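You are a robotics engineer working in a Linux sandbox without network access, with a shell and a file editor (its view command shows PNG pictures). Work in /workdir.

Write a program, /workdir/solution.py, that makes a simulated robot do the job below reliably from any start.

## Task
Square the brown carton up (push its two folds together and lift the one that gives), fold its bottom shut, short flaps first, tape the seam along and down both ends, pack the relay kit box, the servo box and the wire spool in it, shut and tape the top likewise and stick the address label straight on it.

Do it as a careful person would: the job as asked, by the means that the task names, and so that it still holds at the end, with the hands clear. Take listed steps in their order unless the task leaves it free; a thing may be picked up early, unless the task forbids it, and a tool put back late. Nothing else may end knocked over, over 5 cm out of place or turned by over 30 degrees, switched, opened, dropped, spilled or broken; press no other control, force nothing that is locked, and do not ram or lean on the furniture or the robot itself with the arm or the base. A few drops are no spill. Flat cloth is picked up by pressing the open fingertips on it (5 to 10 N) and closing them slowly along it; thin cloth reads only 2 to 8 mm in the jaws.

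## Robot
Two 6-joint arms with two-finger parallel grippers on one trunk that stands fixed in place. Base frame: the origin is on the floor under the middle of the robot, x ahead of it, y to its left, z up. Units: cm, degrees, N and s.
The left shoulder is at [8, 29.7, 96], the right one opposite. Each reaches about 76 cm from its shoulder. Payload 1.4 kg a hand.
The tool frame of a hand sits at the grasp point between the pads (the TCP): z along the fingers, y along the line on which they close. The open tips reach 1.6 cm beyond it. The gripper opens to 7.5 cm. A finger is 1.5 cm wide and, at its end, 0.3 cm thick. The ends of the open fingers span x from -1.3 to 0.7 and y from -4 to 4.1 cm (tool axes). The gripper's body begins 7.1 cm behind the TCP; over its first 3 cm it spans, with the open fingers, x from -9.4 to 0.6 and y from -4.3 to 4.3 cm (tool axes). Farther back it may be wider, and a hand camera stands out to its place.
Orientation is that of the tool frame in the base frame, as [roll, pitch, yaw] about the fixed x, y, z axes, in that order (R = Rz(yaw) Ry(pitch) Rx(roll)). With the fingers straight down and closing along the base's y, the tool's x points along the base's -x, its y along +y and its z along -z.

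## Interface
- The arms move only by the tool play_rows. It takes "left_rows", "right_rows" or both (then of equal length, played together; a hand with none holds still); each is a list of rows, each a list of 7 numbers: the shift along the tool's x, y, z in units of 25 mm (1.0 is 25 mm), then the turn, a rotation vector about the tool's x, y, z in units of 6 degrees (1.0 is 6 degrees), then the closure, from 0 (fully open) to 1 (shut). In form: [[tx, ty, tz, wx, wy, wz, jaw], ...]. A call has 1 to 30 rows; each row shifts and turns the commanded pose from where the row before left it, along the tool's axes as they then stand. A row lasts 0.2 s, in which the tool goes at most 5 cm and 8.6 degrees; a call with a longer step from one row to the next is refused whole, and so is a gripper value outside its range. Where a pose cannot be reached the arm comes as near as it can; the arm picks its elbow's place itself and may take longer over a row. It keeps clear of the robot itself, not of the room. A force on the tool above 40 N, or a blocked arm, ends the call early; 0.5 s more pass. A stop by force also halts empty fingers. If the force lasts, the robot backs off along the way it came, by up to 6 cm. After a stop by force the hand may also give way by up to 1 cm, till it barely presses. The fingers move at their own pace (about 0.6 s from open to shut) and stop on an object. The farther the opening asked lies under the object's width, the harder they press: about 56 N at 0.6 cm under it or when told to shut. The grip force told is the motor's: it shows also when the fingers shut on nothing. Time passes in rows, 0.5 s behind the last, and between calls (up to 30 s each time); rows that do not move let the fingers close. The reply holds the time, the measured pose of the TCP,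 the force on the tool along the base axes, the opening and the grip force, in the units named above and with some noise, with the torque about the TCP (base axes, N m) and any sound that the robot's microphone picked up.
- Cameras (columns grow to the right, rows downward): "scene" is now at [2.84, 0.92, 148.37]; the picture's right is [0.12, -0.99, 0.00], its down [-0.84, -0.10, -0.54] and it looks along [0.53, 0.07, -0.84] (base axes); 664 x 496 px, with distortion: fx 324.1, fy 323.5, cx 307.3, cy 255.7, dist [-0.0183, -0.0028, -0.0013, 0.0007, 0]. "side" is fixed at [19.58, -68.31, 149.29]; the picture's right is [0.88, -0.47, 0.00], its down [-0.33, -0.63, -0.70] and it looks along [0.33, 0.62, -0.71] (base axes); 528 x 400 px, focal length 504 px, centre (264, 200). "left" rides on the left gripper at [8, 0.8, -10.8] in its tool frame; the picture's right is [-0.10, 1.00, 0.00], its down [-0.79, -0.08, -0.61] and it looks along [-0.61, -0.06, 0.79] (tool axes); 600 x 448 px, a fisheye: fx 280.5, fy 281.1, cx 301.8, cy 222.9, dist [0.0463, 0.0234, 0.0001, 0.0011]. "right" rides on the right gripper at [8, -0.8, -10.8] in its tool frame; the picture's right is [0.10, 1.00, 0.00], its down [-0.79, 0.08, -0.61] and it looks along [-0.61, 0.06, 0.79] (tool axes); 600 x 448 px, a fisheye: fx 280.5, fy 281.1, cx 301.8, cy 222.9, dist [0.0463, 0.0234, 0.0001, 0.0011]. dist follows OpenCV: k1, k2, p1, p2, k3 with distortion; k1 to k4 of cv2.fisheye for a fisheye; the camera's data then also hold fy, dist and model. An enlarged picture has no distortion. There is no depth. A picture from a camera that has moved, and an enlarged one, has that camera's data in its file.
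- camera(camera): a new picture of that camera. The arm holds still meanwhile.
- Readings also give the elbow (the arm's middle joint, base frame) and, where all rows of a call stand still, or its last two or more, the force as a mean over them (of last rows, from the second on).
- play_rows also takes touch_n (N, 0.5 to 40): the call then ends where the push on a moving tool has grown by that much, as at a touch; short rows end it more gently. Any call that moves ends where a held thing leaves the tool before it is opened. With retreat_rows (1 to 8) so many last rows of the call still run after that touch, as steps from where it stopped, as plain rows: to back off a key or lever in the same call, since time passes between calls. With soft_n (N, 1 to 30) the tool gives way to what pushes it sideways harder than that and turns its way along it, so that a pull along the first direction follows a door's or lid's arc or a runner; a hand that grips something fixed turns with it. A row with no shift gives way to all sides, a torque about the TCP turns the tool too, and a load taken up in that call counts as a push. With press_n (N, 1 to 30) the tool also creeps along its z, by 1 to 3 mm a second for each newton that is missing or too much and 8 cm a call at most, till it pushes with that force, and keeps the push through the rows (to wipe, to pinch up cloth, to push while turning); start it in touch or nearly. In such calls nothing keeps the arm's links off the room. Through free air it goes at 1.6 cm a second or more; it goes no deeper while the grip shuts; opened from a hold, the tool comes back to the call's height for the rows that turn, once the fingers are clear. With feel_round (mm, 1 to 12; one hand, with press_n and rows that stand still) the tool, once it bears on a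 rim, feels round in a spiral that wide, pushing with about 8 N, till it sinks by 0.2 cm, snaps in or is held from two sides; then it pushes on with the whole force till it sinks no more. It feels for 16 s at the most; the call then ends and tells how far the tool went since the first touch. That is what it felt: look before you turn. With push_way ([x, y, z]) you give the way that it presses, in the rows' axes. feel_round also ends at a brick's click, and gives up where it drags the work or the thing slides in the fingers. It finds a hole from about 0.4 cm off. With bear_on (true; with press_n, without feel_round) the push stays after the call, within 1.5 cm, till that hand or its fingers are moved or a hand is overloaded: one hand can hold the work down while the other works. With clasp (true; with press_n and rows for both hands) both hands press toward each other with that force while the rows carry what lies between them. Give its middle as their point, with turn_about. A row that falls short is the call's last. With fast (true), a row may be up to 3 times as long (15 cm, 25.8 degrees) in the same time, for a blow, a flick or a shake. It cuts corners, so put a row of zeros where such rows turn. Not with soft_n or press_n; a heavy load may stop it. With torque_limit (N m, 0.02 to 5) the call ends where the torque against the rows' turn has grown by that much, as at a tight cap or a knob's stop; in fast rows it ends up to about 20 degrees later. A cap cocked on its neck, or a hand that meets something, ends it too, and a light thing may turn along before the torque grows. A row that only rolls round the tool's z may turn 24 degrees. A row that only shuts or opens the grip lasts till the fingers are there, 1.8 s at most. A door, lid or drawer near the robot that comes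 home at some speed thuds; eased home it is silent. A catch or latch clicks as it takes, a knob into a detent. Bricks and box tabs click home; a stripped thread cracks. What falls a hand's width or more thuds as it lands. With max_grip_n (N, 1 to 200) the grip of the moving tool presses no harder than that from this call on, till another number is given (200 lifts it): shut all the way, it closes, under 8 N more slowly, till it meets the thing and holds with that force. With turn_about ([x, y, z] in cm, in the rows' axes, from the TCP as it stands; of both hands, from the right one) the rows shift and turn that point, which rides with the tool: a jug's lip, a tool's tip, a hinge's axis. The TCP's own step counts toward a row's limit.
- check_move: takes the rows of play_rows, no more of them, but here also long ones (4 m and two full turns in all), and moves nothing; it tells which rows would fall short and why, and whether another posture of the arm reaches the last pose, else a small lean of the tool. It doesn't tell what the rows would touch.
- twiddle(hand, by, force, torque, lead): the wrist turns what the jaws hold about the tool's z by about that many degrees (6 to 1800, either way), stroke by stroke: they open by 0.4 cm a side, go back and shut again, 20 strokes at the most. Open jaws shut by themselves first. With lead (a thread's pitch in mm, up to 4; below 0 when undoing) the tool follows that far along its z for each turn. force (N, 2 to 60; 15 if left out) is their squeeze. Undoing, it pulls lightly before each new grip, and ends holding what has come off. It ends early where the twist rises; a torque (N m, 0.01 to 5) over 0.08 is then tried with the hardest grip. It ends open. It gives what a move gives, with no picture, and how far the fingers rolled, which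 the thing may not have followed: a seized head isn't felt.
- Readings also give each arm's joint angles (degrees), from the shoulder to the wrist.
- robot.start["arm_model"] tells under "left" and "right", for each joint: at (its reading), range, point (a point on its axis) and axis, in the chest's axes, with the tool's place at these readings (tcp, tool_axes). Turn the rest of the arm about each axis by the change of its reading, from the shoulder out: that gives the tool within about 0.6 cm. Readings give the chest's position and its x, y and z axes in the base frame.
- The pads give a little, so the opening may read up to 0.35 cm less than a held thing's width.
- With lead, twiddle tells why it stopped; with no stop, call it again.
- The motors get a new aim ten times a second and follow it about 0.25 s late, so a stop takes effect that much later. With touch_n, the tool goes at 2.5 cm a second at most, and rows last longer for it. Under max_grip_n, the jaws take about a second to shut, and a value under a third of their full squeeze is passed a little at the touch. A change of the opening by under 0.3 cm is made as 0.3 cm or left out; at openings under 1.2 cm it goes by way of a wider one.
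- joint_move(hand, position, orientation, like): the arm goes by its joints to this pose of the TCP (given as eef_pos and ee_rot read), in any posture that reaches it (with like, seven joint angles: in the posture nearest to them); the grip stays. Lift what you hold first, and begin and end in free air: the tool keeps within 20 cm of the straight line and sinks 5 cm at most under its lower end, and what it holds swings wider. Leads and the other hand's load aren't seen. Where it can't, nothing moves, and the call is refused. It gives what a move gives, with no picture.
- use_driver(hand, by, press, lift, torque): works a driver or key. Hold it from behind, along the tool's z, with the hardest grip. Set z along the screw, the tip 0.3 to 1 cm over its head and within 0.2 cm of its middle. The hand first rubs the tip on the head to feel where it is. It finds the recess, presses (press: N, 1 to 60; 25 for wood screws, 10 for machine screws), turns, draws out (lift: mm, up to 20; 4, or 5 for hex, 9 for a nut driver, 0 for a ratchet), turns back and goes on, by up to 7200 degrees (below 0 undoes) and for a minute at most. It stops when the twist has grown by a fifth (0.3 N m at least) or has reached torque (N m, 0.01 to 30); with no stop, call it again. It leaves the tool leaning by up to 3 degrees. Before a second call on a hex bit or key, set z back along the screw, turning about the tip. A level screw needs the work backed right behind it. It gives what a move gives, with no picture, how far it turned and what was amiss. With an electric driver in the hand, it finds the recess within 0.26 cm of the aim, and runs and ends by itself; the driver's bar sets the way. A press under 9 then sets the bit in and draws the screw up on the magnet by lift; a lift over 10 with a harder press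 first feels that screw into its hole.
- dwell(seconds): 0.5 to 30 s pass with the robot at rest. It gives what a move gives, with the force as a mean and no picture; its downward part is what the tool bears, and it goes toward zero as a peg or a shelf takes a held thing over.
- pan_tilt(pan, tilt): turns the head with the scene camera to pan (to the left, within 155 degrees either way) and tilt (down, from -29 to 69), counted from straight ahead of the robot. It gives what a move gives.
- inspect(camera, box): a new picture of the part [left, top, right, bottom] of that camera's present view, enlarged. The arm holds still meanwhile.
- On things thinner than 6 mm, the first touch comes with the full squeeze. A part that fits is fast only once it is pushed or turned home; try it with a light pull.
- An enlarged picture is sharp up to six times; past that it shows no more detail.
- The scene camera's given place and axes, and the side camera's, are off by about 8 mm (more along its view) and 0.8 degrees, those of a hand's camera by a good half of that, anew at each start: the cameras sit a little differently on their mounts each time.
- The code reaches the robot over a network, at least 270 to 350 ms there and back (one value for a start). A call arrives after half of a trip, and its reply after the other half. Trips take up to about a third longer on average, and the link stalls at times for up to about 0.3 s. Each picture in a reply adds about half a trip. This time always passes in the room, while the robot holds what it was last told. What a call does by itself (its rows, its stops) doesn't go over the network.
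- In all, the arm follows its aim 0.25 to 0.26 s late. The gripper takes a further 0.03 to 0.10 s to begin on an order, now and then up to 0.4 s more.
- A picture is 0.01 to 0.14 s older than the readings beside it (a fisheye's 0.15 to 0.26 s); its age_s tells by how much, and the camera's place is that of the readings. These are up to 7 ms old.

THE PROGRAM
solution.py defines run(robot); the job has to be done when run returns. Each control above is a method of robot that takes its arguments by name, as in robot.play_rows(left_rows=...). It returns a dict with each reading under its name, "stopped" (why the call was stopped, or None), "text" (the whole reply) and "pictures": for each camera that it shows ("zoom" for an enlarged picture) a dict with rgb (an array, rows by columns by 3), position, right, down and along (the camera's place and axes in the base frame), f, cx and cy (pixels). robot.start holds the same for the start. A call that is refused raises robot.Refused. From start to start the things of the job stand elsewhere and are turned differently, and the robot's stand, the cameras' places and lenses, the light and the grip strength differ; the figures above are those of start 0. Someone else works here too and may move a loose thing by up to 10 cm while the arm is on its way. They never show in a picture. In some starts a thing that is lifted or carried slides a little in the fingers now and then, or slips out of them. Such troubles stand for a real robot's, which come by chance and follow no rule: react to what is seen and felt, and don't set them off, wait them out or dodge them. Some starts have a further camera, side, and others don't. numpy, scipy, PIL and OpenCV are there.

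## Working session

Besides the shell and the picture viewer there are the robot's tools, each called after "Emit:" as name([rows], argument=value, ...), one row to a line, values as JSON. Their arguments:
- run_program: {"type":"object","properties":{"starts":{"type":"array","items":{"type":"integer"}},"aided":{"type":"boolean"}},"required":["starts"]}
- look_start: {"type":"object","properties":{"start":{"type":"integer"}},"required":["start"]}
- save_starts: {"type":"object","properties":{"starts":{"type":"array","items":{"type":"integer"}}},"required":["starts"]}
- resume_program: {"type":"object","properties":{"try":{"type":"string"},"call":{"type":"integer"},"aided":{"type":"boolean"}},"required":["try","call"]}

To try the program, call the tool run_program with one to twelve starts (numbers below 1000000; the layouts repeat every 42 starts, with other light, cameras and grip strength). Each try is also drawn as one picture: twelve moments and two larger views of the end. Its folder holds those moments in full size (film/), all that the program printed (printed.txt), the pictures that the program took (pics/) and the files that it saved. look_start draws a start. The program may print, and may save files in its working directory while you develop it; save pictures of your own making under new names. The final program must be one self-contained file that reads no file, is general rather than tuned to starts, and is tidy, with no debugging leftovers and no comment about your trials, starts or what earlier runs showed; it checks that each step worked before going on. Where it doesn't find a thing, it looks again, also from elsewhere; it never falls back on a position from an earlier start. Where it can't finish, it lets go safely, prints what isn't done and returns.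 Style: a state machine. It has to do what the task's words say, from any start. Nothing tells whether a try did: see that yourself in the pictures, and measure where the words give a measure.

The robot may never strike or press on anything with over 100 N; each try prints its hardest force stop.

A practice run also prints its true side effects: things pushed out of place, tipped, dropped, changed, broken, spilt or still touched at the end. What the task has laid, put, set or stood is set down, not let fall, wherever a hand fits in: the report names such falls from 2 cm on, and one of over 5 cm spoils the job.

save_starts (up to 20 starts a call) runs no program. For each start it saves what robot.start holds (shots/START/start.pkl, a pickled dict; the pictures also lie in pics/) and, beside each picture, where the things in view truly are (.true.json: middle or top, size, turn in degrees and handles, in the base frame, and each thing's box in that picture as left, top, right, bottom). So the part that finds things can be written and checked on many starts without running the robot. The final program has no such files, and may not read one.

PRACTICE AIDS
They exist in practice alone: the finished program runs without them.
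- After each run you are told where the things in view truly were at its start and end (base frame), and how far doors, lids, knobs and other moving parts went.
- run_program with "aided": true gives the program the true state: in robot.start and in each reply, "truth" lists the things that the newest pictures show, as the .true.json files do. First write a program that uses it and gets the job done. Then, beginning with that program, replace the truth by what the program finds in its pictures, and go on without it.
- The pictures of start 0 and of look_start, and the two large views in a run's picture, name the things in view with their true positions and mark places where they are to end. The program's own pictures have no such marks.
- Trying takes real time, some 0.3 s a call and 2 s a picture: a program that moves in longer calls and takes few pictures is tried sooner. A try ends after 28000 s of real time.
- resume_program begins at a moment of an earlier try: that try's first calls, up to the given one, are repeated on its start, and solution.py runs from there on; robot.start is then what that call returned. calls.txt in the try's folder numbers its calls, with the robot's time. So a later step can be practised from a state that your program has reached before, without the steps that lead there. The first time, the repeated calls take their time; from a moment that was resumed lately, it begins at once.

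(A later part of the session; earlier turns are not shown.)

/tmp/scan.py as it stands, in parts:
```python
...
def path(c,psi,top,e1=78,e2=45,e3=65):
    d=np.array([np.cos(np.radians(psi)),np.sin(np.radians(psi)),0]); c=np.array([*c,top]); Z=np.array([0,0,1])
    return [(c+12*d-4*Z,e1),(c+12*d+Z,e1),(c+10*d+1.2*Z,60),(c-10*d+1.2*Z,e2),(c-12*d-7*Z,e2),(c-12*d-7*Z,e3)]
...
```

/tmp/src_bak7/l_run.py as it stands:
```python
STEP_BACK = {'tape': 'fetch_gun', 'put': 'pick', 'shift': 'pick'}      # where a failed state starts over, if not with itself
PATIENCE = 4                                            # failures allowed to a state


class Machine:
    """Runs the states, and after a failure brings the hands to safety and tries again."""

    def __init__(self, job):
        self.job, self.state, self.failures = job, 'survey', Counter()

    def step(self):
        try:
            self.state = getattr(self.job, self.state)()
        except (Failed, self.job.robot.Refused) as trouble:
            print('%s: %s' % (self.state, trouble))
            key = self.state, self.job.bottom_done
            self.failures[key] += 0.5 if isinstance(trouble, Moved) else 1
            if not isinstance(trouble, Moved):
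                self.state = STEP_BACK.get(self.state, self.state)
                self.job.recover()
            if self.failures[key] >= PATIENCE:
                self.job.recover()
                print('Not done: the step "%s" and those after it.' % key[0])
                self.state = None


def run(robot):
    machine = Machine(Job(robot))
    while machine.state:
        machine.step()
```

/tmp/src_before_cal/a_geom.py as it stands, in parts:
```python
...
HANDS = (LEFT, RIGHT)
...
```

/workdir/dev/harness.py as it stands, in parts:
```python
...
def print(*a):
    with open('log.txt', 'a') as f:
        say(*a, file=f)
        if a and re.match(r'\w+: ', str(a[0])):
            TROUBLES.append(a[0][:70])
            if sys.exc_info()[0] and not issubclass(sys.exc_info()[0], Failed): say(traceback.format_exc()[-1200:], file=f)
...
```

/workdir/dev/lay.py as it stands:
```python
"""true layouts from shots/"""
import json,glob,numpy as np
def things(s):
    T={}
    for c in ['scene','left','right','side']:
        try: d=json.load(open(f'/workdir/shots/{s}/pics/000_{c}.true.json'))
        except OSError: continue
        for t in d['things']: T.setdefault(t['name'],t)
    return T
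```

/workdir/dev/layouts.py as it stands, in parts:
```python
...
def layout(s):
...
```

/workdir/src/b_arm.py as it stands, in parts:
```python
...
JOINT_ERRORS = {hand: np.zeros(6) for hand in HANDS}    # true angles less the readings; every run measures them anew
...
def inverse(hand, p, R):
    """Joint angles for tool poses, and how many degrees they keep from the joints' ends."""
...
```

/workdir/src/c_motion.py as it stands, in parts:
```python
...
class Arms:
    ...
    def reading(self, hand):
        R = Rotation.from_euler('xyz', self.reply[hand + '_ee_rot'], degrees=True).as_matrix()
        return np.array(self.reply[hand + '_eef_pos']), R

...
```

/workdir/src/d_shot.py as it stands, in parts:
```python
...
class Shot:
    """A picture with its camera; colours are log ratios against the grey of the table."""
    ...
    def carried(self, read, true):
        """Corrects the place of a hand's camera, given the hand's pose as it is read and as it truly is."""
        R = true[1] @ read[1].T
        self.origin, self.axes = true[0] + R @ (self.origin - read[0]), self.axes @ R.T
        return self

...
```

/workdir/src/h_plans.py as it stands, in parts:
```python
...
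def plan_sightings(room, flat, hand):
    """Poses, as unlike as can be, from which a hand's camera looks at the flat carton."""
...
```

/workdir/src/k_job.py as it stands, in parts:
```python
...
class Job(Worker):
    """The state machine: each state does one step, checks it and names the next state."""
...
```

```bash
cd /workdir && cat src/k_job.py
```

```text
# ---------------------------------------------------------------- the job

SQUARING_PLACE, FLAP_PLACE, TAPING_PLACE = vec(44, -12, -90), vec(39, -4, -90), vec(42, -15, -49)
TIPPING_PLACE, PACKING_PLACE = vec(44, -10, -90), {LEFT: vec(38, -1, -130), RIGHT: vec(38, -2, -50)}


class Job(Worker):
    """The state machine: each state does one step, checks it and names the next state."""

    def __init__(self, robot):
        super().__init__(robot)
        self.bottom_done, self.packer, self.label_roll, self.drags, self.squeezes = False, LEFT, None, 0, 0

    def survey(self):
        self.raise_arms()
        shots = self.eyes.calibrate()
        found = {}
        for name, finder in {'carton': find_flat, **FINDERS}.items():
            found[name] = first_found(map(finder, chain(shots, self.views())))
            if found[name] is None:
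                raise Failed('the %s is not to be seen' % name)
        self.carton = Carton(found.pop('carton'), 90, 2)
        self.room.places.update(found)
        shot = max(shots, key=lambda shot: shot.axes[2] @ unit(self.carton.centre - shot.origin))
        known = shot.outline(self.room.boxes()[1:] + [self.carton.hull(), PLATE], 1.2)
        self.room.edge = edge = find_edge(shot, self.carton.centre, known)
        left = rz(edge[2])[:2, 1]
        wall = max([place[:2] @ left + 12 for place in found.values()] + [vec(x, 43) @ left for x in (-15, 15)])
        self.room.places['wall'] = np.r_[edge[:2] + wall * left, edge[2]]
        leaflet = find_leaflet(shot, edge, known)
        if leaflet is not None:
            self.room.places['leaflet'] = leaflet
        self.packer = LEFT if np.mean([found[name][1] for name in ITEMS]) > 0 else RIGHT
        self.look()
        return 'calibrate'

    def calibrate(self):
        """Measures how far the joints of the next arm stand from their readings."""
        hand, flat, views = next((hand for hand in HANDS if not JOINT_ERRORS[hand].any()), None), self.carton, []
        if hand is None:
            return 'park_gun'
        for pose in plan_sightings(self.room, flat, hand):
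            self.arms.travel({hand: pose}, 0, room=4)
            views.append((self.eyes.from_hand(hand), self.arms.reading(hand)))
        self.raise_arms()
        self.look()
        if np.abs(self.carton.points - flat.points).max() > 1:
            raise Moved('the carton has been moved')
        errors, self.eyes.hand_mounts[hand] = find_joint_errors(hand, views, self.carton)
        self.arms.set_errors(hand, errors)
        return 'calibrate'

    # -- squaring up

    def park_gun(self):
        """Lays the gun aside, to make room for the carton and ready for the grip that it is used with."""
        parking = plan_gun_parking(self.room, self.carton)
        if parking is not None and self.gun_home is None:
            self.find('gun')
            self.move_gun(parking)
        return 'square_up'

    def square_up(self):
        flat, room = self.carton, self.room
        if flat.corner > 30:
            return 'stand_up'
        plan = plan_squaring(room, flat) if abs(wrap(flat.place[2] + 90)) < 70 else None
        if not plan or plan.score < 0.4 and self.drags < 5:
            _, way = first_good(stations(room, flat, SQUARING_PLACE, beside=SQUARING_HANDS),
                                lambda goal: weakest(plan_drag(room, flat, goal), lambda: plan_squaring(room, goal)), 1.3)
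            if way and (not plan or way.score > plan.score + 0.3):
                self.drag(way)
                return 'square_up'
        if not plan:
            raise Failed('there is no room to square the carton up')
        self.lift_fold(plan)
        if self.carton.corner < 30:
            raise Failed('the carton stayed flat')
        return 'stand_up'

    def lift_fold(self, plan):
        """The carton gives only when both fingertips meet the folds between the two boards.

        So they stand on the table: the left ones shut, the right ones opened till the upper finger is as high as its fold."""
        arms, flat = self.arms, self.carton
        along, R = flat.R[:, 0], {hand: plan.poses[hand][0][1] for hand in HANDS}
        tips = {hand: plan.poses[hand][0][0] + R[hand] @ TIP for hand in HANDS}
        gauge = 1 - ((FOLD_HEIGHT + 0.15 * wrap(-self.squeezes, 3)) / abs(R[RIGHT][2, 1]) - 0.6) / 7.5

        def push(force, tip, down=0):
            forces = {LEFT: 0.9 * force * along - 4 * Z, RIGHT: -force * along - down * Z}
            goals = {hand: pressing(hand, tip_at(at, R[hand]), forces[hand]) for hand, at in ((LEFT, tips[LEFT]), (RIGHT, tip))}
            return arms.play({hand: between(arms.aim[hand], goal, max(4, steps_between(arms.aim[hand], goal, 1.5, 4)))
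                              for hand, goal in goals.items()})

        def span():
            return (arms.point(RIGHT) - arms.point(LEFT)) @ along

        arms.travel({hand: tip_at(tips[hand] + 5 * Z, R[hand]) for hand in HANDS}, 1)
        self.still_there()
        self.squeezes += 1
        arms.grip([RIGHT], gauge)
        for below in (0, 0.8, 0.6):
            arms.follow([{hand: tip_at(tips[hand] - below * Z, R[hand]) for hand in HANDS}], step=0.8)
            tips = {hand: vec(*tips[hand][:2], arms.point(hand)[2]) for hand in HANDS}
        push(0, tips[RIGHT] + 0.45 * Z)
        arms.grip([RIGHT], 1)
        arms.shift(RIGHT, -4.8 * along, step=0.5)
        tips = {hand: vec(*arms.point(hand)[:2], tips[hand][2]) for hand in HANDS}
        push(0, tips[RIGHT] + 1.1 * along + 0.45 * Z)
        arms.grip([RIGHT], gauge)
        push(0, tips[RIGHT] + 1.1 * along, 3)
        fold = tips[RIGHT] + 0.6 * along
        push(8, fold, 3)
        shut = span()
        LOG('set', 8, 0, arms, tips)
        for force, height in ((13, 0), (15, 1.2), (20, 1.6), (25, 2), (29, 2.4)):
            if not push(force, fold + height * Z) or span() < shut - 3:
                break
            LOG('ramp', force, shut - span(), arms, tips)
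        for angle, force in ((22, 18), (33, 12), (45, 7)):
            push(force, fold_arc(flat, fold, [angle])[0])
            LOG('arc', angle, shut - span(), arms, tips)
        opened = span() < shut - 3.2
        if opened:
            for angle, force in ((60, 5), (75, 4), (90, 4), (100, 4), (107, 4)):
                push(force, fold_arc(flat, fold, [angle])[0], 2)
                LOG('arc', angle, shut - span(), arms, tips)
            arms.wait(12)
        back = fold_arc(flat, fold, (90, 75, 60, 45) if opened else (30, 15, 6))
        arms.follow([{LEFT: tip_at(tips[LEFT], R[LEFT]), RIGHT: tip_at(tip + 0.6 * along, R[RIGHT])} for tip in back], step=1)
        arms.follow([{LEFT: tip_at(tips[LEFT] + 2.5 * (Z - 0.7 * along), R[LEFT]),
                      RIGHT: tip_at(back[-1] + 3 * along + 4 * Z, R[RIGHT])}], step=1.5)
        self.raise_arms()
        self.look(flat.but(corner=60, place=flat.place - np.r_[along[:2] * (1.5 + WIDTH / 2 * (1 - cos(60))), 0]), flat)

    def drag(self, plan):
        """Slides the flat carton under two fingertips, making up for what the soft joints leave undone."""
        arms, ahead = self.arms, dict.fromkeys(HANDS, np.zeros(3))

        def above(step, height):
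            return {hand: (poses[step][0] + height * Z, poses[step][1]) for hand, poses in plan.poses.items()}

        def pressed(step):
            return {hand: pressing(hand, (p + ahead[hand], R), -7 * Z) for hand, (p, R) in above(step, 0).items()}

        arms.travel(above(0, 4), 1)
        self.still_there()
        self.drags += 1
        arms.follow([above(0, 0.5), pressed(0)], step=0.8)
        goals = {hand: arms.point(hand) + poses[3][0] - poses[0][0] for hand, poses in plan.poses.items()}
        arms.follow([pressed(step) for step in (1, 2, 3)], step=0.8)
        for _ in range(3):
            ahead = {hand: ahead[hand] + np.clip(goals[hand] - arms.point(hand), -1.5, 1.5) * (X + Y) for hand in HANDS}
            arms.follow([pressed(3)], step=0.5)
        arms.follow([above(3, 0.5), above(3, 4)], step=1)
        self.raise_arms()
        self.look(plan.goal, self.carton)

    def stand_up(self):
        """Tips the lying carton so that its working end is on top."""
        if self.carton.tilt:
            tube = self.carton
            ideal = vec(*FLAP_PLACE[:2], tube.place[2] / 2 - 45)
            _, plan = first_good(stations(self.room, tube.but(tilt=0), ideal, 60), lambda c: plan_raising(self.room, tube, c), 1.2)
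            if not plan:
                raise Failed('there is no room to stand the carton up')
            self.by_flaps(plan)
        if self.carton.tilt:
            raise Failed('the carton did not stand up')
        return 'pick' if self.bottom_done else 'true_up'

    def true_up(self):
        """Bends the corner creases past square until the tube stays square."""
        for seconds in (4, 15, 30):
            off = self.carton.corner - 90
            if abs(off) < 5:
                break
            corner = WIDEST_CORNER + 3 if off < 0 else 60 - off / 2
            plan = self.bring(FLAP_PLACE, lambda c: plan_shear(self.room, c, corner), 0.3, 60)
            self.by_flaps(plan, 7, seconds)
        if abs(self.carton.corner - 90) > 9:
            raise Failed('the carton will not stay square')
        return 'fold_short'

    # -- folding and taping

    def fold_short(self):
        """Folds both short flaps in and pinches them against their walls till they set."""
        for _ in range(2):
            if self.carton.flaps[SHORT].min() > 85 or self.carton.flaps[LONG].max() > 30:
                return 'fold_long'
            plan = self.bring(FLAP_PLACE, lambda c: plan_short(self.room, c), 0.7)
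            self.approach(plan, 1 - PINCH_OPEN / 7.5)
            self.play(plan, range(1, 5), step=1.2)
            self.arms.grip(HANDS, 1 - PINCH_SHUT / 7.5)
            self.arms.wait(30)
            self.arms.grip(HANDS, 1 - PINCH_OPEN / 7.5)
            self.play(plan, [5], step=1.5)
            self.raise_arms()
            self.look(self.carton.folded(SHORT, 90), refolded=True)
        if self.carton.flaps[SHORT].min() < 75:
            raise Failed('a short flap springs back too far')
        return 'fold_long'

    def fold_long(self):
        """Folds one long flap down and holds it till it sets, while the other hand backs the carton."""
        if self.carton.flaps[LONG].min() > 44:
            return 'fetch_gun'
        self.bring(TAPING_PLACE, lambda c: weakest(plan_tape(self.room, c), lambda: plan_long(self.room, c)))
        walls, arms = facing_walls(self.carton, LONG), self.arms
        hand = RIGHT if self.carton.flaps[walls[RIGHT]] <= 44 else LEFT
        poses = plan_long(self.room, self.carton).poses
        arc, backing = poses[hand][:6], poses[OTHER[hand]][6]
        off = backing[0] + 2 * self.carton.outward(walls[OTHER[hand]]), backing[1]
        arms.travel({hand: arc[0], OTHER[hand]: off}, 1)
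        self.still_there()
        arms.line(OTHER[hand], backing, step=0.7)
        force = vec(0, 4, 0)
        for angle in (*range(0, 91, 10), 90):
            axes = self.carton.folded([walls[hand]], angle).axes[4 + walls[hand]] * vec(1, -1, 1)
            tip = flap_arc(self.carton, walls[hand], [angle], LONG_RADIUS)[0]
            arms.line(hand, pressing(hand, tip_at(tip, arc[0][1]), axes @ force), step=0.6)
            force = np.clip(force + 3.5 * (tip - arms.point(hand)) @ axes, (-5, 2, -3), (5, 20, 6))
        arms.wait(25)
        arms.line(OTHER[hand], off, step=0.7)
        arms.line(hand, *arc[:0:-1], step=1.2)
        self.raise_arms()
        self.look(self.carton.folded([walls[hand]], 52), refolded=True)
        if self.carton.flaps[walls[hand]] <= 44:
            raise Failed('a long flap springs back too far')
        return 'fold_long'

    def fetch_gun(self):
        self.find('gun')
        self.bring(TAPING_PLACE, lambda c: plan_tape(self.room, c), 0.3)
        for _ in range(3):
            plan = plan_gun_grasp(self.room, self.carton, self.room.places['gun'], WORK_GRIP)
            if plan and plan.score > 0.6:
                self.take_gun(WORK_GRIP)
                self.arms.line(RIGHT, laden(plan.poses[RIGHT][2], WORK_GRIP), step=1.5)
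                return 'tape'
            parking = plan_gun_parking(self.room, self.carton)
            if parking is not None:
                self.move_gun(parking)
        raise Failed('the gun cannot be taken in hand')

    def tape(self):
        """The left hand holds the flaps down while the gun runs up the far end, along the seam and down the near end."""
        arms, plan = self.arms, plan_tape(self.room, self.carton)
        if not plan:
            raise Failed('there is no room to tape the carton')
        shut, left = self.carton.folded(WALLS, 90), plan.poses[LEFT]
        stroke = Stroke(arms, self.eyes, shut)
        arms.travel({RIGHT: stroke.command(*GUN_COURSE[0])})
        self.check_hold(RIGHT)
        stroke.go(*GUN_COURSE[0])
        stroke.sight()
        if abs(stroke.aside) > 3.5:
            raise Failed('the gun has slipped in the hand')
        arms.travel({LEFT: left[0]}, 0)
        self.still_there()
        arms.line(LEFT, left[1], step=0.6)
        arms.line(LEFT, left[2], pressing(LEFT, left[2], -18 * Z), step=0.4, jaw=0.35, jaws_over=(0, 0.5))
        if arms.point(LEFT)[2] > shut.on_top(0, 0)[2] + 2:
            raise Failed('the long flaps do not close')
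        level = stroke.up_far_end()
        arms.line(LEFT, left[2], left[1], step=0.6)
        arms.line(LEFT, left[3], step=1, jaw=1)
        arms.line(LEFT, pressing(LEFT, left[4], -15 * Z), step=0.5)
        finished = stroke.down_near_end(level)
        arms.line(LEFT, left[4], left[3], step=0.6)
        self.raise_arms(LEFT)
        self.set_down(RIGHT)
        self.raise_arms()
        if taped_share(self.look(shut), self.carton) < 0.9 or not finished:
            self.carton = self.carton.folded(LONG, 60)
            raise Failed('the tape is not laid all along')
        return 'return_gun' if self.bottom_done else 'turn_over'

    def turn_over(self):
        """Lays the carton on its side, open end toward the robot."""
        if self.carton.tilt == 0:
            self.by_clasp(self.bring(TIPPING_PLACE, lambda c: abs(c.place[2] + 90) < 25 and plan_clasp(self.room, c, c.but(tilt=-90)), 0.7))
        if self.carton.tilt != -90:
            raise Failed('the carton did not tip over')
        self.carton, self.bottom_done = self.carton.other_end(), True
        return 'stand_up'

    # -- packing

    def unpacked(self):
        return next((name for name in ITEMS if name not in self.carton.contents), None)

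    def take_item(self, name, plan, grip):
        (hand, poses), = plan.poses.items()
        self.take_up(hand, name, grip, poses, grip_width(name, grip))
        self.arms.line(hand, poses[2], step=1.5)
        return hand

    def pick(self):
        name, hand = self.unpacked(), self.packer
        if name is None:
            return 'fold_short'
        self.find(name)
        if not packing_picks(self.room, None, name, hand):
            return 'shift'
        self.carton = self.carton.facing(PACKING_PLACE[hand][2])
        if slots_for(self.carton, name)[0, 1] < 0:
            return 'turn_round'
        plan = self.bring(PACKING_PLACE[hand], lambda c: plan_item(self.room, c, name, hand), 0.3)
        self.take_item(name, plan, plan.goal)
        return 'put'

    def turn_round(self):
        """Turns the carton so that the next slot comes to the side away from the packing arm, where the hand has room."""
        ideals = [PACKING_PLACE[self.packer] + angle * Z for angle in (180, -180, 140, -140, 110, -110)]
        goals = [goal for ideal in ideals for goal in stations(self.room, self.carton, ideal, 0)[:4]]
        _, plan = first_good(goals, lambda goal: plan_carry(self.room, self.carton, goal))
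        if not plan:
            raise Failed('there is no room to turn the carton round')
        self.by_flaps(plan)
        return 'pick'

    def shift(self):
        """Sets a thing that lies badly for packing down in a better spot."""
        name = self.unpacked()
        plan = self.bring(PACKING_PLACE[self.packer], lambda c: plan_shift(self.room, c, name, self.packer), 0.1)
        grip, spot = plan.goal
        self.set_down(self.take_item(name, plan, grip), spot)
        self.raise_arms()
        return 'pick'

    def put(self):
        (hand, (name, grip, _)), = self.held.items()
        plan = plan_put(self.room, self.carton, name, hand, grip)
        if not plan:
            raise Failed('there is no room for the %s in the carton' % name)
        self.approach(plan, None)
        self.check_hold(hand)
        self.eyes.from_hand(hand)
        self.play(plan, range(1, 5), step=1)
        self.play(plan, [5], step=0.6)
        self.eyes.from_hand(hand)
        self.let_go(hand, self.arms.opening(hand) + LET_GO)
        self.play(plan, range(4, -1, -1), step=1.2)
        return 'check_in'

    def check_in(self):
        """Looks into the carton for the thing that was handled last."""
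        name = self.unpacked()
        self.raise_arms()
        seen = find_inside(self.look(), self.carton, name)
        if seen is not None:
            slot = min(slots_for(self.carton, name), key=lambda slot: np.linalg.norm(slot - seen))
            self.carton = self.carton.but(contents={**self.carton.contents, name: slot if np.linalg.norm(slot - seen) < 3.5 else seen})
        return 'pick'

    # -- finishing

    def return_gun(self):
        self.find('gun')
        aim = home = self.gun_home
        for leeway in (1, 1, 1.3, 1.6):
            place = self.room.places['gun']
            if np.linalg.norm(placed(ROLL, place) - placed(ROLL, home)) < 2.5 * leeway and abs(wrap(place[2] - home[2])) < 14 * leeway:
                return 'peel'
            self.move_gun(aim)
            aim = aim + np.clip(wrap(home - self.room.places['gun']), (-2, -2, -10), (2, 2, 10))
        raise Failed('the gun is not back in its place')

    def peel(self):
        self.find('label')
        plan, arms = self.bring(TAPING_PLACE, lambda c: plan_label(self.room, c), 0.4), self.arms
        arms.travel({LEFT: plan.poses[LEFT][0]}, 0.35)
        self.eyes.from_hand(LEFT)
        self.play(plan, (1, 2), step=0.5)
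        self.eyes.from_hand(LEFT)
        arms.grip([LEFT], 1)
        self.play(plan, (3, 4, 5), step=0.5)
        self.eyes.from_hand(LEFT)
        self.label_roll, arms.load[LEFT] = plan.goal, LABEL_BALLS * vec(1, np.sign(plan.poses[LEFT][0][1][2, 1]), 1, 1)
        return 'stick'

    def stick(self):
        arms, plan = self.arms, plan_stick(self.room, self.carton, self.label_roll)
        if not plan:
            raise Failed('there is no room to stick the label on')
        left, right = plan.poses[LEFT], plan.poses[RIGHT]
        arms.travel({LEFT: left[0]})
        self.still_there()
        self.eyes.close_up(arms.point(LEFT), 12)
        self.eyes.from_hand(LEFT)
        arms.line(LEFT, *left[1:5], step=0.5)
        self.eyes.close_up(arms.point(LEFT), 12)
        arms.load[LEFT] = ()
        arms.travel({RIGHT: right[4]}, 1)
        arms.line(RIGHT, right[5], pressing(RIGHT, right[5], -6 * Z), step=0.5)
        arms.line(LEFT, left[5], step=0.15, jaw=0.84, jaws_over=(0, 1))
        arms.line(LEFT, *left[6:], step=0.5)
        self.eyes.from_hand(LEFT)
        arms.line(RIGHT, right[5], right[4], step=0.7)
        self.raise_arms(LEFT)
        for x in (0, -4):
            spot = right[5][0] + (x - PINNING[5][0]) * self.carton.R[:, 0], right[5][1]
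            arms.line(RIGHT, (spot[0] + 3 * Z, spot[1]), step=1.5)
            arms.line(RIGHT, spot, pressing(RIGHT, spot, -6 * Z), spot, (spot[0] + 3 * Z, spot[1]), step=0.5)
        return 'check_label'

    def check_label(self):
        self.raise_arms()
        label = find_stuck_label(self.look(), self.carton)
        if label is None:
            raise Failed('the label is not to be seen on the carton')
        print('Done.' if abs(label[2]) < 10 else 'Not done: the label is %.0f degrees askew.' % abs(label[2]))
        return None
```

```bash
cd /workdir && cat src/l_run.py dev/harness.py tools/build.py dev/layouts.py
```

```text
STEP_BACK = {'tape': 'fetch_gun', 'put': 'check_in', 'shift': 'pick', 'turn_round': 'pick', 'fold_long': 'fold_short'}
PATIENCE, MOST_VISITS = 4, 24                           # failures allowed to a state, and how often it may run at all


class Machine:
    """Runs the states. After a failure it brings the hands to safety and starts that state, or the one before, over."""

    def __init__(self, job):
        self.job, self.state, self.upset = job, 'survey', False
        self.failures, self.visits = Counter(), Counter()

    def step(self):
        key = self.state, self.job.bottom_done
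        self.visits[key] += 1
        if self.failures[key] >= PATIENCE or self.visits[key] > MOST_VISITS:
            return self.give_up()
        try:
            if self.upset:
                self.job.recover()
                self.upset = False
            self.state = getattr(self.job, self.state)()
        except Moved as change:
            print('%s: %s' % (self.state, change))
        except Exception as trouble:
            print('%s: %s' % (self.state, trouble))
            self.failures[key] += 1
            self.state, self.upset = STEP_BACK.get(self.state, self.state), True

    def give_up(self):
        print('Not done: the step "%s" and those after it.' % self.state)
        self.state = None
        for action in (self.job.recover, lambda: self.job.arms.grip(HANDS, 0)):
            try:
                action()
            except Exception as trouble:
                print('While letting go: %s' % trouble)


def run(robot):
    machine = Machine(Job(robot))
    while machine.state:
        machine.step()


# ================================================================ DEV HARNESS (not part of the final program)
import os, glob, pickle, copyreg, time, traceback
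np.set_printoptions(precision=1, suppress=True, linewidth=200, legacy='1.25')
def startno():
    m = re.search(r'start(\d+)', os.getcwd()); return int(m.group(1)) if m else 0
def sig(r): return np.r_[r['time_s'] / 5, r['left_eef_pos'], r['right_eef_pos'], r['left_grip_width'], r['right_grip_width']]
def dump(c): return c and (c.place, c.tilt, c.corner, c.flaps, c.contents)
def show(c): return '%s t%d c%.0f f%s' % (c.place, c.tilt, c.corner, c.flaps.round().astype(int))
class Spy:
    def __init__(s, robot): s.robot, s.start, s.Refused, s.n, s.truth, s.fresh, s.heard = robot, robot.start, robot.Refused, 0, {}, {}, []
    def __getattr__(s, name):
        def call(**k):
            s.n += 1; r = getattr(s.robot, name)(**k)
            if 'left_eef_pos' in r:
                with open('text.txt', 'a') as f: say('@%d %s' % (s.n, name), {a: b for a, b in k.items() if 'rows' not in a}, *['%s m%s aim%s F%s w%.1f' % (h[0], np.array(r[h + '_eef_pos']), s.job.arms.aim[h][0], np.array(r[h + '_force']), r[h + '_grip_width']) for h in HANDS], r['stopped'] or '', *re.findall('heard:.*', r['text']), file=f)
            if r.get('pictures'):
                s.fresh = {t['name']: t for t in r.get('truth') or []}; s.truth.update(s.fresh)
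                for kind, pic in r['pictures'].items(): s.job.log(kind, pic)
            if r.get('stopped') and 'touch' not in r['stopped'] and 'as was asked' not in r['stopped']: print('  STOP@%d' % s.n, r['stopped'][:110])
            if 'out of reach' in r['text'] or 'would meet' in r['text']: print('  SHORT@%d' % s.n, [l for l in r['text'].split('\n') if 'reach' in l or 'meet' in l][0][:230], [np.round(r[h + '_joint angles']) for h in HANDS])
            s.heard += [l[7:] for l in r['text'].split('\n') if l.startswith('heard')]
            return r
        return call
NAMES = ['brown carton' + (' %s wall' % w if w != 'front' else '') for w in ('front', 'right', 'back', 'left')] + \
        ['brown carton %s %s flap' % (w, e) for e in ('bottom', 'top') for w in ('front', 'right', 'back', 'left')]
def true_carton(T, expected, flipped):
    have = [k for k in range(12) if NAMES[k] in T and 'centre' in T[NAMES[k]]]
    if len(have) < 2: return None
    P = np.array([T[NAMES[k]]['centre'] for k in have]); old = expected.other_end().flaps if flipped else expected.flaps
    fl = [T[NAMES[k]]['now'] if k in have else None for k in range(4, 12)]
    fl = [f if f is not None else (fl[(k + 2) % 4 + k // 4 * 4] or old[k]) for k, f in enumerate(fl)]
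    cs = [180 - T[n]['now'] if 'back' in n else T[n]['now'] for n in NAMES[1:4] if n in T]
    corner = cs[0] if cs else expected.corner
    best = None
    for tilt in (0, 90, -90, 180):
        M = Carton(vec(0, 0, 0), tilt, corner, fl).middles[have]; a, b = M - M.mean(0), P - P.mean(0)
        h = np.degrees(np.arctan2((a[:, 0] * b[:, 1] - a[:, 1] * b[:, 0]).sum(), (a[:, :2] * b[:, :2]).sum()))
        t = P.mean(0) - rz(h) @ M.mean(0); e = np.abs(M @ rz(h).T + [t[0], t[1], 0] - P).mean()
        if best is None or e < best[0]: best = (e, Carton(vec(t[0], t[1], h), tilt, corner, fl))
    c = best[1].other_end() if flipped else best[1]
    if best[0] > .3: print('   (truth misfit %.1f)' % best[0])
    if c.tilt == 0: return c.facing(expected.place[2])
    if c.tilt == -expected.tilt: c = Carton(c.place + vec(0, 0, 180), -c.tilt, c.corner, c.flaps[[2, 3, 0, 1, 6, 7, 4, 5]])
    return c.but(place=vec(*c.place[:2], expected.place[2] + wrap(c.place[2] - expected.place[2])))
class DevJob(Job):
    def log(s, kind, pic):
        pic = dict(pic); pic['rgb'] = cv2.imencode('.jpg', pic['rgb'], [1, 95])[1]
        with open('looks.pkl', 'ab') as f:
            pickle.dump(('hand' if kind in HANDS else kind, s.machine.state, pic, s.eyes.mount, s.eyes.grey, np.vstack([s.arms.balls(h) for h in HANDS]), dict(s.room.places),
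                         {h: s.arms.pose(h) for h in HANDS}, dump(s.carton), s.robot.fresh, dict(n=s.robot.n, cam=kind, aim=dict(s.arms.aim), opening={h: s.arms.opening(h) for h in HANDS}, bottom_done=s.bottom_done,
                         held={h: (v.name, tuple(v.grip), v.place) for h, v in s.held.items()})), f)
    def look(s, *guesses, **k):
        before = s.carton
        shot = Job.look(s, *guesses, **k)
        t = true_carton(s.robot.fresh, s.carton, s.bottom_done)
        if VERBOSE and np.abs(before.points - s.carton.points).max() > .6: print('  see', show(s.carton), 'off', s.carton.place - before.place)
        if t is not None and np.abs(t.points - s.carton.points)[:4].max() > .8: print('  TRUE', show(t), 'seen', show(s.carton))
        elif t is not None and np.abs(t.flaps - s.carton.flaps)[:4].max() > 4: print('  true flaps', t.flaps[:4].round().astype(int))
        if s.carton.contents or s.machine.state == 'check_in': print('  in', *['%s%s' % (n[:3], np.r_[(np.array(s.robot.fresh[n]['centre']) - s.carton.at(0, 0, -DEPTH / 2)) @ s.carton.R, wrap(s.robot.fresh[n]['yaw'] - s.carton.place[2], 180), s.robot.fresh[n].get('tilt', 0)]) for n in ITEMS if n in s.robot.fresh and np.linalg.norm(s.robot.fresh[n]['centre'] - s.carton.centre) < 12])
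        return shot
    def close_look(s, hand, name):
        off = Job.close_look(s, hand, name); print('  close', name[:5], off[:2]); return off
    def bring(s, *a, **k):
        t = time.process_time(); p = Job.bring(s, *a, **k); print('  bring', s.carton.place, '%.1f cpu%.0f' % (p.score, time.process_time() - t)); return p
    def save(s):
        s.arms.play({LEFT: [s.arms.aim[LEFT]]})
        d = {k: v for k, v in s.__dict__.items() if k not in ('robot', 'arms', 'eyes', 'room', 'carton', 'held', 'machine')}
        v = s.eyes.view
        with open('state4.pkl', 'ab') as f:
            pickle.dump((sig(s.arms.reply), d, dump(s.carton), s.room.__dict__, (s.arms.aim, s.arms.jaw, s.arms.load, s.arms.astray), (s.eyes.mount, s.eyes.grey, v and v.picture), s.robot.n,
                         {h: (v.name, tuple(v.grip), v.place) for h, v in s.held.items()}, s.machine.state), f)
    def restore(s):
        for f in sorted(glob.glob('/workdir/runs/*_start%d/state4.pkl' % startno()))[::-1]:
            with open(f, 'rb') as fh:
                while True:
                    try: e = pickle.load(fh)
                    except EOFError: break
                    if np.abs(e[0] - sig(s.robot.start)).max() < .5:
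                        s.__dict__.update(e[1]); s.carton = e[2] and Carton(*e[2]); s.room.__dict__.update(e[3])
                        s.arms.aim, s.arms.jaw, s.arms.load, s.arms.astray = e[4]; s.eyes.mount, s.eyes.grey, pic = e[5]; s.eyes.view = pic and s.eyes._shot(pic); s.robot.n = e[6]
                        s.held = {h: Held(v[0], Grip(*v[1]), v[2]) for h, v in e[7].items()}; s.machine.state = e[8]
                        return True
        print('NO SAVED STATE')
say = print
def print(*a):
    with open('log.txt', 'a') as f:
        say(*a, file=f)
        if a and re.match(r'\w+: ', str(a[0])):
            TROUBLES.append(a[0][:70])
            if sys.exc_info()[0] and not issubclass(sys.exc_info()[0], Failed): say(traceback.format_exc()[-1200:], file=f)
import sys
TROUBLES = []
_go0, _sight0 = Stroke.go, Stroke.sight
def _go1(s, x, z, e, push=(0, 0), step=0.5):
    r = _go0(s, x, z, e, push, step)
    with open('tape.txt', 'a') as f: say('@%d go %.1f %.1f e%d %s sd%.1f m%s' % (s.arms.robot.n, x, z, e, vec(*push), s.side, (s.roller() - s.carton.on_top(0, 0)) @ s.carton.R), *re.findall('heard:(.*)', s.arms.reply['text']), file=f)
    return r
def _sight1(s): _sight0(s); print('  aside %.1f' % s.aside)
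Stroke.go, Stroke.sight = _go1, _sight1
def LOG(what, value, shrink, arms, tips):
    T = {t['name']: t for t in arms.reply.get('truth') or []}; w = T.get('brown carton right wall') or T.get('brown carton left wall')
    with open('sq.txt', 'a') as f: say(what, value, 'th', w and w['now'], 'shr %.1f' % shrink, 'L', arms.point(LEFT) - tips[LEFT], 'R', arms.point(RIGHT) - tips[RIGHT], 'F', np.array(arms.reply['right_force']), 'w', arms.opening(RIGHT), T.get('brown carton', {}).get('foot_top_z'), file=f)
def run(robot):
    spy = Spy(robot); spy.job = job = DevJob(spy); job.machine = m = Machine(job)
    if robot.start['time_s'] > 0: job.restore()
    RESUMED(job); t0 = time.time()
    stop = lambda: STOP_AT in (m.state, (m.state, job.bottom_done))
    try:
        while m.state and not stop() and sum(m.failures.values()) <= MAX_FAILS:
            job.save(); print('%s @%d t=%d' % (m.state, spy.n, job.arms.reply['time_s']), *Counter(' '.join(spy.heard).replace(',', '').split()).items()); spy.heard.clear()
            m.step()
    except Exception: print(traceback.format_exc()[-900:])
    job.save(); print('end %s @%d t=%d real=%d cpu=%d' % (m.state, spy.n, job.arms.reply['time_s'], time.time() - t0, time.process_time()), *spy.heard)
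    say('end', m.state, job.bottom_done, TROUBLES[:4])
    if QUIET: robot.pan_tilt(pan=150, tilt=-25)
VERBOSE, STOP_AT, MAX_FAILS, QUIET = True, 'never', 2.9, True
RESUMED = lambda job: None
"""build.py -> dev/prog.py;  build.py final -> solution.py;  build.py dev 'python code' -> solution.py with the harness"""
import glob,sys
s=''.join(open(f).read() for f in sorted(glob.glob('/workdir/src/*.py'))).rstrip()+'\n'
open('/workdir/dev/prog.py','w').write(s)
if sys.argv[1:2]==['final']: open('/workdir/solution.py','w').write(s)
if sys.argv[1:2]==['dev']: open('/workdir/solution.py','w').write(s+open('/workdir/dev/harness.py').read()+'\n'.join(open(a).read() if a.endswith('.py') else a for a in sys.argv[2:])+'\n')
print(len(s.split('\n')),'lines')
"""rooms for offline planning"""
import sys; sys.path[:0]=['/workdir/dev']
from prog import *
import lay,surv
np.set_printoptions(precision=2,suppress=True,linewidth=170,legacy='1.25')
def real(s):
    import glob,pickle
    for f in sorted(glob.glob('/workdir/runs/*_start*/state4.pkl'))[::-1]:
        if int(f.split('start')[1].split('/')[0])%42!=s: continue
        with open(f,'rb') as fh:
            try: e=[pickle.load(fh) for _ in range(2)][1]
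            except EOFError: continue
        if e[8] in ('square_up','park_gun') and e[2][2]==2 and e[6]<16:
            r=Room(); r.__dict__.update(e[3]); return r,Carton(*e[2])
def layout(s):
    if real(s): return real(s)
    T=lay.things(s)
    if s in surv.S: T={**surv.truth(s),**T}
    r=Room()
    for n in ITEMS: r.places[n]=vec(*T[n]['centre'][:2],T[n]['yaw'])
    t=T['address label']; r.places['label']=vec(*t['centre'][:2],t['yaw']+90)
    t=T['brown carton inside']; h=t['yaw']; c=np.array(t['top'])+rz(h)@vec(7.5,4.5,0); flat=Carton(vec(c[0],c[1],h),90,2)
    th={9:40,27:40,21:-42}.get(s,0)
    n=rz(th)@X; d=min((flat.points.reshape(-1,3)@n).min()-2,min(r.places[k][:2]@n[:2] for k in ITEMS)-5); r.edge=vec(*(d*n)[:2],th)
    t=T.get('red tape gun')
    if t: g=np.array(t['centre'])-rz(t['yaw']+4)@vec(9.5,1.15,0); r.places['gun']=vec(g[0],g[1],t['yaw']+4)
    else:
        g=flat.centre+rz(th)@vec(-4,-32,0); r.places['gun']=vec(g[0],g[1],th+12)
    l=d*n+rz(th)@vec(41,flat.centre@rz(th)@Y-10,0); r.places['leaflet']=vec(l[0],l[1],th)
    y=max((rz(-th)@vec(*p[:2],0))[1] for p in r.places.values())+14; y=max(y,(rz(-th)@vec(15,43,0))[1],(rz(-th)@vec(-15,43,0))[1]); w=rz(th)@vec(40,y,0); r.places['wall']=vec(w[0],w[1],th)
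    return r,flat
```

```bash
cd /workdir && cat dev/looks.py dev/st.py dev/mock2.py dev/mock_extra.py dev/t_err.py tools/ed.py
```

```text
import sys,pickle,glob; sys.path[:0]=['/workdir/dev']
from prog import *
np.set_printoptions(precision=1,suppress=True,linewidth=200,legacy='1.25')
def entries(run):
    out=[]
    with open(run+'/looks.pkl','rb') as fh:
        while True:
            try: out.append(pickle.load(fh))
            except EOFError: return out
def shot_of(e):
    pic=dict(e[2]); pic['rgb']=cv2.imdecode(pic['rgb'],1)
    return Shot(pic,e[3] if e[0]!='hand' else np.zeros(6),e[4] if e[0]!='hand' else None,e[5]+vec(0,0,0,.8) if e[0]!='hand' else np.zeros((0,4)))
def show(c): return '%s t%d c%.0f f%s' % (c.place, c.tilt, c.corner, c.flaps.round().astype(int))
def draw(im,shot,c,col=(0,255,0)):
    for P in c.points: cv2.polylines(im,[shot.pixels((P[[0,1,5,4]]+P[[2,3,7,6]])/2).round().astype(np.int32)],True,col,1)
def sheet(ims,cols,size=(400,300)):
    ims=[cv2.resize(i,size,interpolation=cv2.INTER_AREA) for i in ims]; ims+=[0*ims[0]]*(-len(ims)%cols)
    cv2.imwrite('/workdir/view/m.png',np.vstack([np.hstack(ims[i:i+cols]) for i in range(0,len(ims),cols)]))
def bgr(e): return shot_of(e).picture['rgb'][:,:,::-1].copy()
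if __name__=='__main__':
    ims=[]
    for a in sys.argv[1:]:
        if a.isdigit(): continue
        run,_,idx=a.partition(':'); E=entries(glob.glob('/workdir/runs/'+run.replace('_','_start'))[0])
        if not idx: print(run,' '.join('%d:%s@%d%s'%(k,e[1],e[10]['n'],{'zoom':'','scene':'W'}.get(e[0],'H')) for k,e in enumerate(E))); continue
        for k in eval('np.r_[%s]'%idx):
            e=E[k]; im=bgr(e); cv2.putText(im,'%d %s @%d'%(k,e[1],e[10]['n']),(5,28),0,1,(0,0,255),2); ims.append(im)
    cols=int(sys.argv[-1]) if sys.argv[-1].isdigit() else 3
    if ims: sheet(ims,cols,(1500//cols,1125//cols) if cols>2 else (664,496))
import sys,pickle; sys.path.insert(0,'/workdir/dev')
from t_close import *
from builtins import print
def states(run):
    f=open('/workdir/runs/%s/state4.pkl'%run.replace('_','_start'),'rb'); L=[]
    while True:
        try: L.append(pickle.load(f))
        except EOFError: return L
def state_at(run,name,nth=0):
    e=[e for e in states(run) if e[8]==name][nth]; r=Room(); r.__dict__.update(e[3]); return r,Carton(*e[2]),e
"""kinematic dry run of solution.py (dev build) on layouts: python3 dev/mock2.py STATE s1 s2 ..."""
import sys,os,tempfile,time,types,io,contextlib
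sys.path.insert(0,'/workdir/dev')
import layouts
import numpy as np
M=types.ModuleType('sol'); exec(compile(open('/workdir/solution.py').read(),'/workdir/solution.py','exec'),M.__dict__)
from scipy.spatial.transform import Rotation
class Robot:
    class Refused(Exception): pass
    def __init__(s):
        s.P={h:M.forward(h,M.RAISED)[2:] for h in M.HANDS}; s.j={h:0 for h in M.HANDS}; s.t=0; s.start=s.rep()
    def rep(s,stopped=None):
        r=dict(time_s=s.t,stopped=stopped,text='heard: rip, snap',pictures={})
        for h in M.HANDS:
            r[h+'_eef_pos']=list(s.P[h][0]); r[h+'_ee_rot']=list(Rotation.from_matrix(s.P[h][1]).as_euler('xyz',degrees=True)); r[h+'_grip_width']=max(.3,7.5*(1-s.j[h])); r[h+'_grip_force']=0; r[h+'_force']=[0,0,0]; r[h+'_torque']=[0,0,0]
        return r
    def play_rows(s,**k):
        for h in M.HANDS:
            for w in k.get(h+'_rows',[]):
                assert np.linalg.norm(w[:3])<=2.001 and np.linalg.norm(w[3:6])<=8.6/6 and 0<=w[6]<=1,w
                p,R=s.P[h]; s.P[h]=(p+R@w[:3]*2.5,R@M.turn(np.array(w[3:6])*6)); s.j[h]=w[6]
                m=M.inverse(h,*s.P[h])[1]
                if m<0:
                    s.bad=min(getattr(s,'bad',0),m)
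                    if os.environ.get('WHY'): import traceback; print([(f.name,f.lineno) for f in traceback.extract_stack()[1:-2]],h,M.inverse(h,*s.P[h])[0])
        s.t+=.8+.2*max(len(k.get(h+'_rows',[])) for h in M.HANDS)
        return s.rep()
    def dwell(s,seconds): s.t+=seconds; return s.rep()
class MockJob(M.Job):
    def look(s,expected): s.carton=expected; s.robot.t+=1.5
    def bring(s,*a,**k):
        p=M.Job.bring(s,*a,**k); print(' [%s %.1f]'%(s.carton.place.round(0),p.score),end=''); return p
if os.path.exists('/workdir/dev/mock_extra.py'): exec(open('/workdir/dev/mock_extra.py').read())
for n in map(int,sys.argv[2:]):
    job=MockJob(Robot()); r,flat=layouts.layout(n); job.room.places,job.room.edge=r.places,r.edge; job.carton=M.Carton(flat.place,90,2); job.packer='right' if n==21 else 'left'
    st='park_gun'; print(n,end=''); c0=time.process_time()
    for k in range(60):
        if not st or st==sys.argv[1]: break
        t0=time.process_time(); print(' |',st,end='')
        try: st=getattr(job,st)()
        except M.Failed as e: print(' FAILED',e,end=''); break
        if time.process_time()-t0>6: print(' (%.0fs)'%(time.process_time()-t0),end='')
        if getattr(job.robot,'bad',0): print(' REACH%.0f'%job.robot.bad,end=''); job.robot.bad=0
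    print('  t=%d cpu=%d'%(job.robot.t,time.process_time()-c0),flush=True)
M.print=print
M.taped_share=lambda *a:1; M.find_roller=lambda *a:None; M.find_stuck_label=lambda *a:np.zeros(3)
M.find_inside=lambda shot,c,name: M.slots_for(c,name)[0]
M.Stroke.go=M._go0; M.Stroke.sight=M._sight0
class MockJob(MockJob):
    def look(s,*g,**k): s.carton=g[0] if g else s.carton; s.robot.t+=1.5
    def still_there(s): pass
    def find(s,n): s.raise_arms()
    def close_look(s,*a): return np.zeros(3)
    def check_hold(s,h): pass
    def take_up(s,hand,name,grip,poses,width): s.robot.w=width; M.Job.take_up(s,hand,name,grip,poses,width); s.robot.w=.3
    def __init__(s,r):
        M.Job.__init__(s,r); s.eyes.close_up=s.eyes.from_hand=lambda *a:None
_rep=Robot.rep
def rep(s,stopped=None):
    r=_rep(s,stopped)
    for h in M.HANDS: r[h+'_grip_width']=max(getattr(s,'w',.3),r[h+'_grip_width'])
    return r
Robot.rep=rep
M.LOG=lambda *a:None
import sys,pickle; sys.path.insert(0,'/workdir/dev')
from prog import *
np.set_printoptions(precision=1,suppress=True,linewidth=200,legacy='1.25')
for st in (1,10,4):
    out,model=pickle.load(open('/workdir/runs/069_start%d/err.pkl'%st,'rb'))
    hand=out[0][0]
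    P=np.array([o[3][0] for o in out]); R=np.array([o[3][1] for o in out]); T=np.array([o[5]['centre'] for o in out]); tilt=np.array([o[5].get('tilt',0) for o in out])
    qi=inverse(hand,P,R)[0]
    pts,ax,_,_=forward(hand,qi); com=P+R@vec(-3,0,-11); tq=np.cross(ax,(com[:,None]-pts)/100)@(-9*Z)
    def fit(name,n,f,show=False):
        def res(x):
            p,RR=f(x[2:]); up=RR@(turn(vec(x[0],x[1],0))@-Z)
            return np.c_[p-T,0.25*(np.degrees(np.arccos(np.clip(up[:,2],-1,1)))-tilt)]
        r=optimize.least_squares(lambda x:np.r_[res(x).ravel(),.02*x],np.zeros(n+2)); E=res(r.x); e=np.linalg.norm(E[:,:3],axis=1)
        print(st,name,'rms %.2f max %.2f tilt %.1f'%(np.sqrt((e**2).mean()),e.max(),4*E[:,3].std()),r.x)
        if show: print(np.einsum('nij,ni->nj',R,E[:,:3]).reshape(7,10,3).mean(1).T, E[:,:3].std(0))
    def fk(qq,off,b=0): _,_,p,RR=forward(hand,qq); return p+RR@off+b,RR
    fit('tool',3,lambda x:fk(qi,x))
    fit('dq',9,lambda x:fk(qi+x[3:9],x[:3]))
    fit('dq+base',12,lambda x:fk(qi+x[3:9],x[:3],x[9:]),True)
    fit('dq+base+grav',17,lambda x:fk(qi+x[3:9]+tq*np.r_[0,x[12:]],x[:3],x[9:12]))
    fit('dq+base+sign',15,lambda x:fk(qi+x[3:9]+np.tanh(tq*20)*np.r_[0,0,0,x[12:]],x[:3],x[9:12]))
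    fit('dq+base+gain',18,lambda x:fk(qi+x[3:9]+(qi-vec(10,20,86,70,90,0))*x[12:]/100,x[:3],x[9:12]))
    def tilted(x):
        q=qi+x[3:9]; pts,ax,p,RR=forward(hand,q); E=turn(np.r_[x[12:14],0])
        hub=pts[:,4]; R2=RR@E
        return hub+np.einsum('nij,nj->ni',R2,np.einsum('nij,ni->nj',RR,p-hub)+x[:3])+x[9:12],R2
    fit('dq+base+flange',14,tilted)
def sub(f,a,b):
    f='/workdir/src/'+f+'.py'; s=open(f).read(); assert s.count(a)==1,(f,a[:60],s.count(a)); open(f,'w').write(s.replace(a,b))
def between(f,a,b,new):
    """replace from the start of a up to the start of b (None: end of file)"""
    f='/workdir/src/'+f+'.py'; s=open(f).read(); assert s.count(a)==1,(f,a[:60],s.count(a)); i=s.index(a); j=s.index(b,i+1) if b else len(s); open(f,'w').write(s[:i]+new+s[j:])
```

```bash
cd /workdir && python3 - <<'E'
s=open('dev/harness.py').read()
s=s.replace("""held={h: (v.name, tuple(v.grip), v.place) for h, v in s.held.items()})), f)
    def look""","""held={h: (v.name, tuple(v.grip), v.place) for h, v in s.held.items()}, read={h: s.arms.reading(h) for h in HANDS}, errors=dict(JOINT_ERRORS), hand_mounts=dict(s.eyes.hand_mounts))), f)
    def calibrate(s):
        r = Job.calibrate(s); print('  errors', *[np.r_[JOINT_ERRORS[h], s.eyes.hand_mounts[h]] for h in HANDS]); return r
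    def look""")
s=s.replace("for h, v in s.held.items()}, s.machine.state), f)","for h, v in s.held.items()}, s.machine.state, dict(JOINT_ERRORS), s.eyes.hand_mounts), f)")
s=s.replace("s.machine.state = e[8]\n","s.machine.state = e[8]\n                        if len(e) > 9: JOINT_ERRORS.update(e[9]); s.eyes.hand_mounts = e[10]\n")
open('dev/harness.py','w').write(s)
s=open('dev/layouts.py').read()
s=s.replace("('square_up','park_gun')","('square_up','park_gun','calibrate')")
open('dev/layouts.py','w').write(s)
s=open('dev/looks.py').read()
s=s.replace("""    return Shot(pic,e[3] if""","""    if e[0]=='hand' and 'read' in e[10]:
        h=e[10]['cam']; return Shot(pic,e[10]['hand_mounts'][h]).carried(e[10]['read'][h],e[7][h])
    return Shot(pic,e[3] if""")
open('dev/looks.py','w').write(s)
E
python3 tools/build.py dev 'STOP_AT="park_gun"' && cat > /tmp/t.py <<'E'
import sys,time; sys.path.insert(0,'/workdir/dev')
from layouts import *
for s in (1,10,4,7,9,21,2):
    r,f=layout(s)
    for h in HANDS:
        t=time.time(); P=plan_sightings(r,f,h); print(s,h,len(P),'%.1f'%(time.time()-t), np.array([inverse(h,*p)[0] for p in P]).round().astype(int).tolist() if s==1 else '')
E
python3 /tmp/t.py
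```

```text
2490 lines
1 left 7 0.0 [[56, 16, 114, 12, 100, -107], [22, 23, 114, 6, 46, -103], [72, 65, 59, 32, 141, -60], [26, 45, 55, 53, 59, -16], [45, 10, 132, -16, 94, 33], [72, 37, 85, 34, 141, 90], [12, 40, 101, 12, 40, 95]]
1 right 7 0.1 [[22, 28, 86, 57, 87, -108], [64, 1, 162, -15, 137, -101], [4, 4, 158, -31, 61, -83], [65, 56, 70, 75, 142, -35], [-30, 6, 154, -6, 40, 92], [57, 3, 132, 27, 143, 98], [-5, 49, 61, 77, 66, 104]]
10 left 7 0.1 
10 right 7 0.1 
4 left 7 0.1 
4 right 7 0.1 
7 left 7 0.1 
7 right 7 0.1 
9 left 7 0.1 
9 right 7 0.0 
21 left 7 0.0 
21 right 7 0.1 
2 left 7 0.0 
2 right 7 0.1 
```

```bash
cd /workdir && python3 dev/looks.py 068_9 068_21 | cut -c1-600; python3 dev/looks.py 068_9:2,5,7,13 068_21:3,6,8,15 4
```

```text
068_9 0:survey@4W 1:survey@6W 2:survey@8W 3:survey@10W 4:survey@12W 5:survey@14W 6:survey@16W 7:survey@18W 8:survey@20W 9:survey@22W 10:survey@23 11:survey@25W 12:survey@26 13:survey@28W 14:survey@29 15:survey@31W 16:survey@32 17:survey@34W 18:survey@35 19:survey@37W 20:survey@38 21:survey@40W 22:survey@41 23:survey@44W 24:survey@46W 25:survey@48W 26:survey@50W 27:survey@52W 28:survey@54W 29:survey@56W 30:survey@58W 31:survey@60W 32:survey@62W 33:survey@63 34:survey@65W 35:survey@66 36:survey@68W 37:survey@69 38:survey@71W 39:survey@72 40:survey@74W 41:survey@75 42:survey@77W 43:survey@78 44:s
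068_21 0:survey@4W 1:survey@6W 2:survey@8W 3:survey@10W 4:survey@12W 5:survey@14W 6:survey@16W 7:survey@18W 8:survey@20W 9:survey@22W 10:survey@23 11:survey@25W 12:survey@26 13:survey@28W 14:survey@29 15:survey@31W 16:survey@32 17:survey@34W 18:survey@35 19:survey@37W 20:survey@38 21:survey@40W 22:survey@41 23:survey@44W 24:survey@46W 25:survey@48W 26:survey@50W 27:survey@52W 28:survey@54W 29:survey@56W 30:survey@58W 31:survey@60W 32:survey@62W 33:survey@63 34:survey@65W 35:survey@66 36:survey@68W 37:survey@69 38:survey@71W 39:survey@72 40:survey@74W 41:survey@75 42:survey@77W 43:survey@78 44:
```

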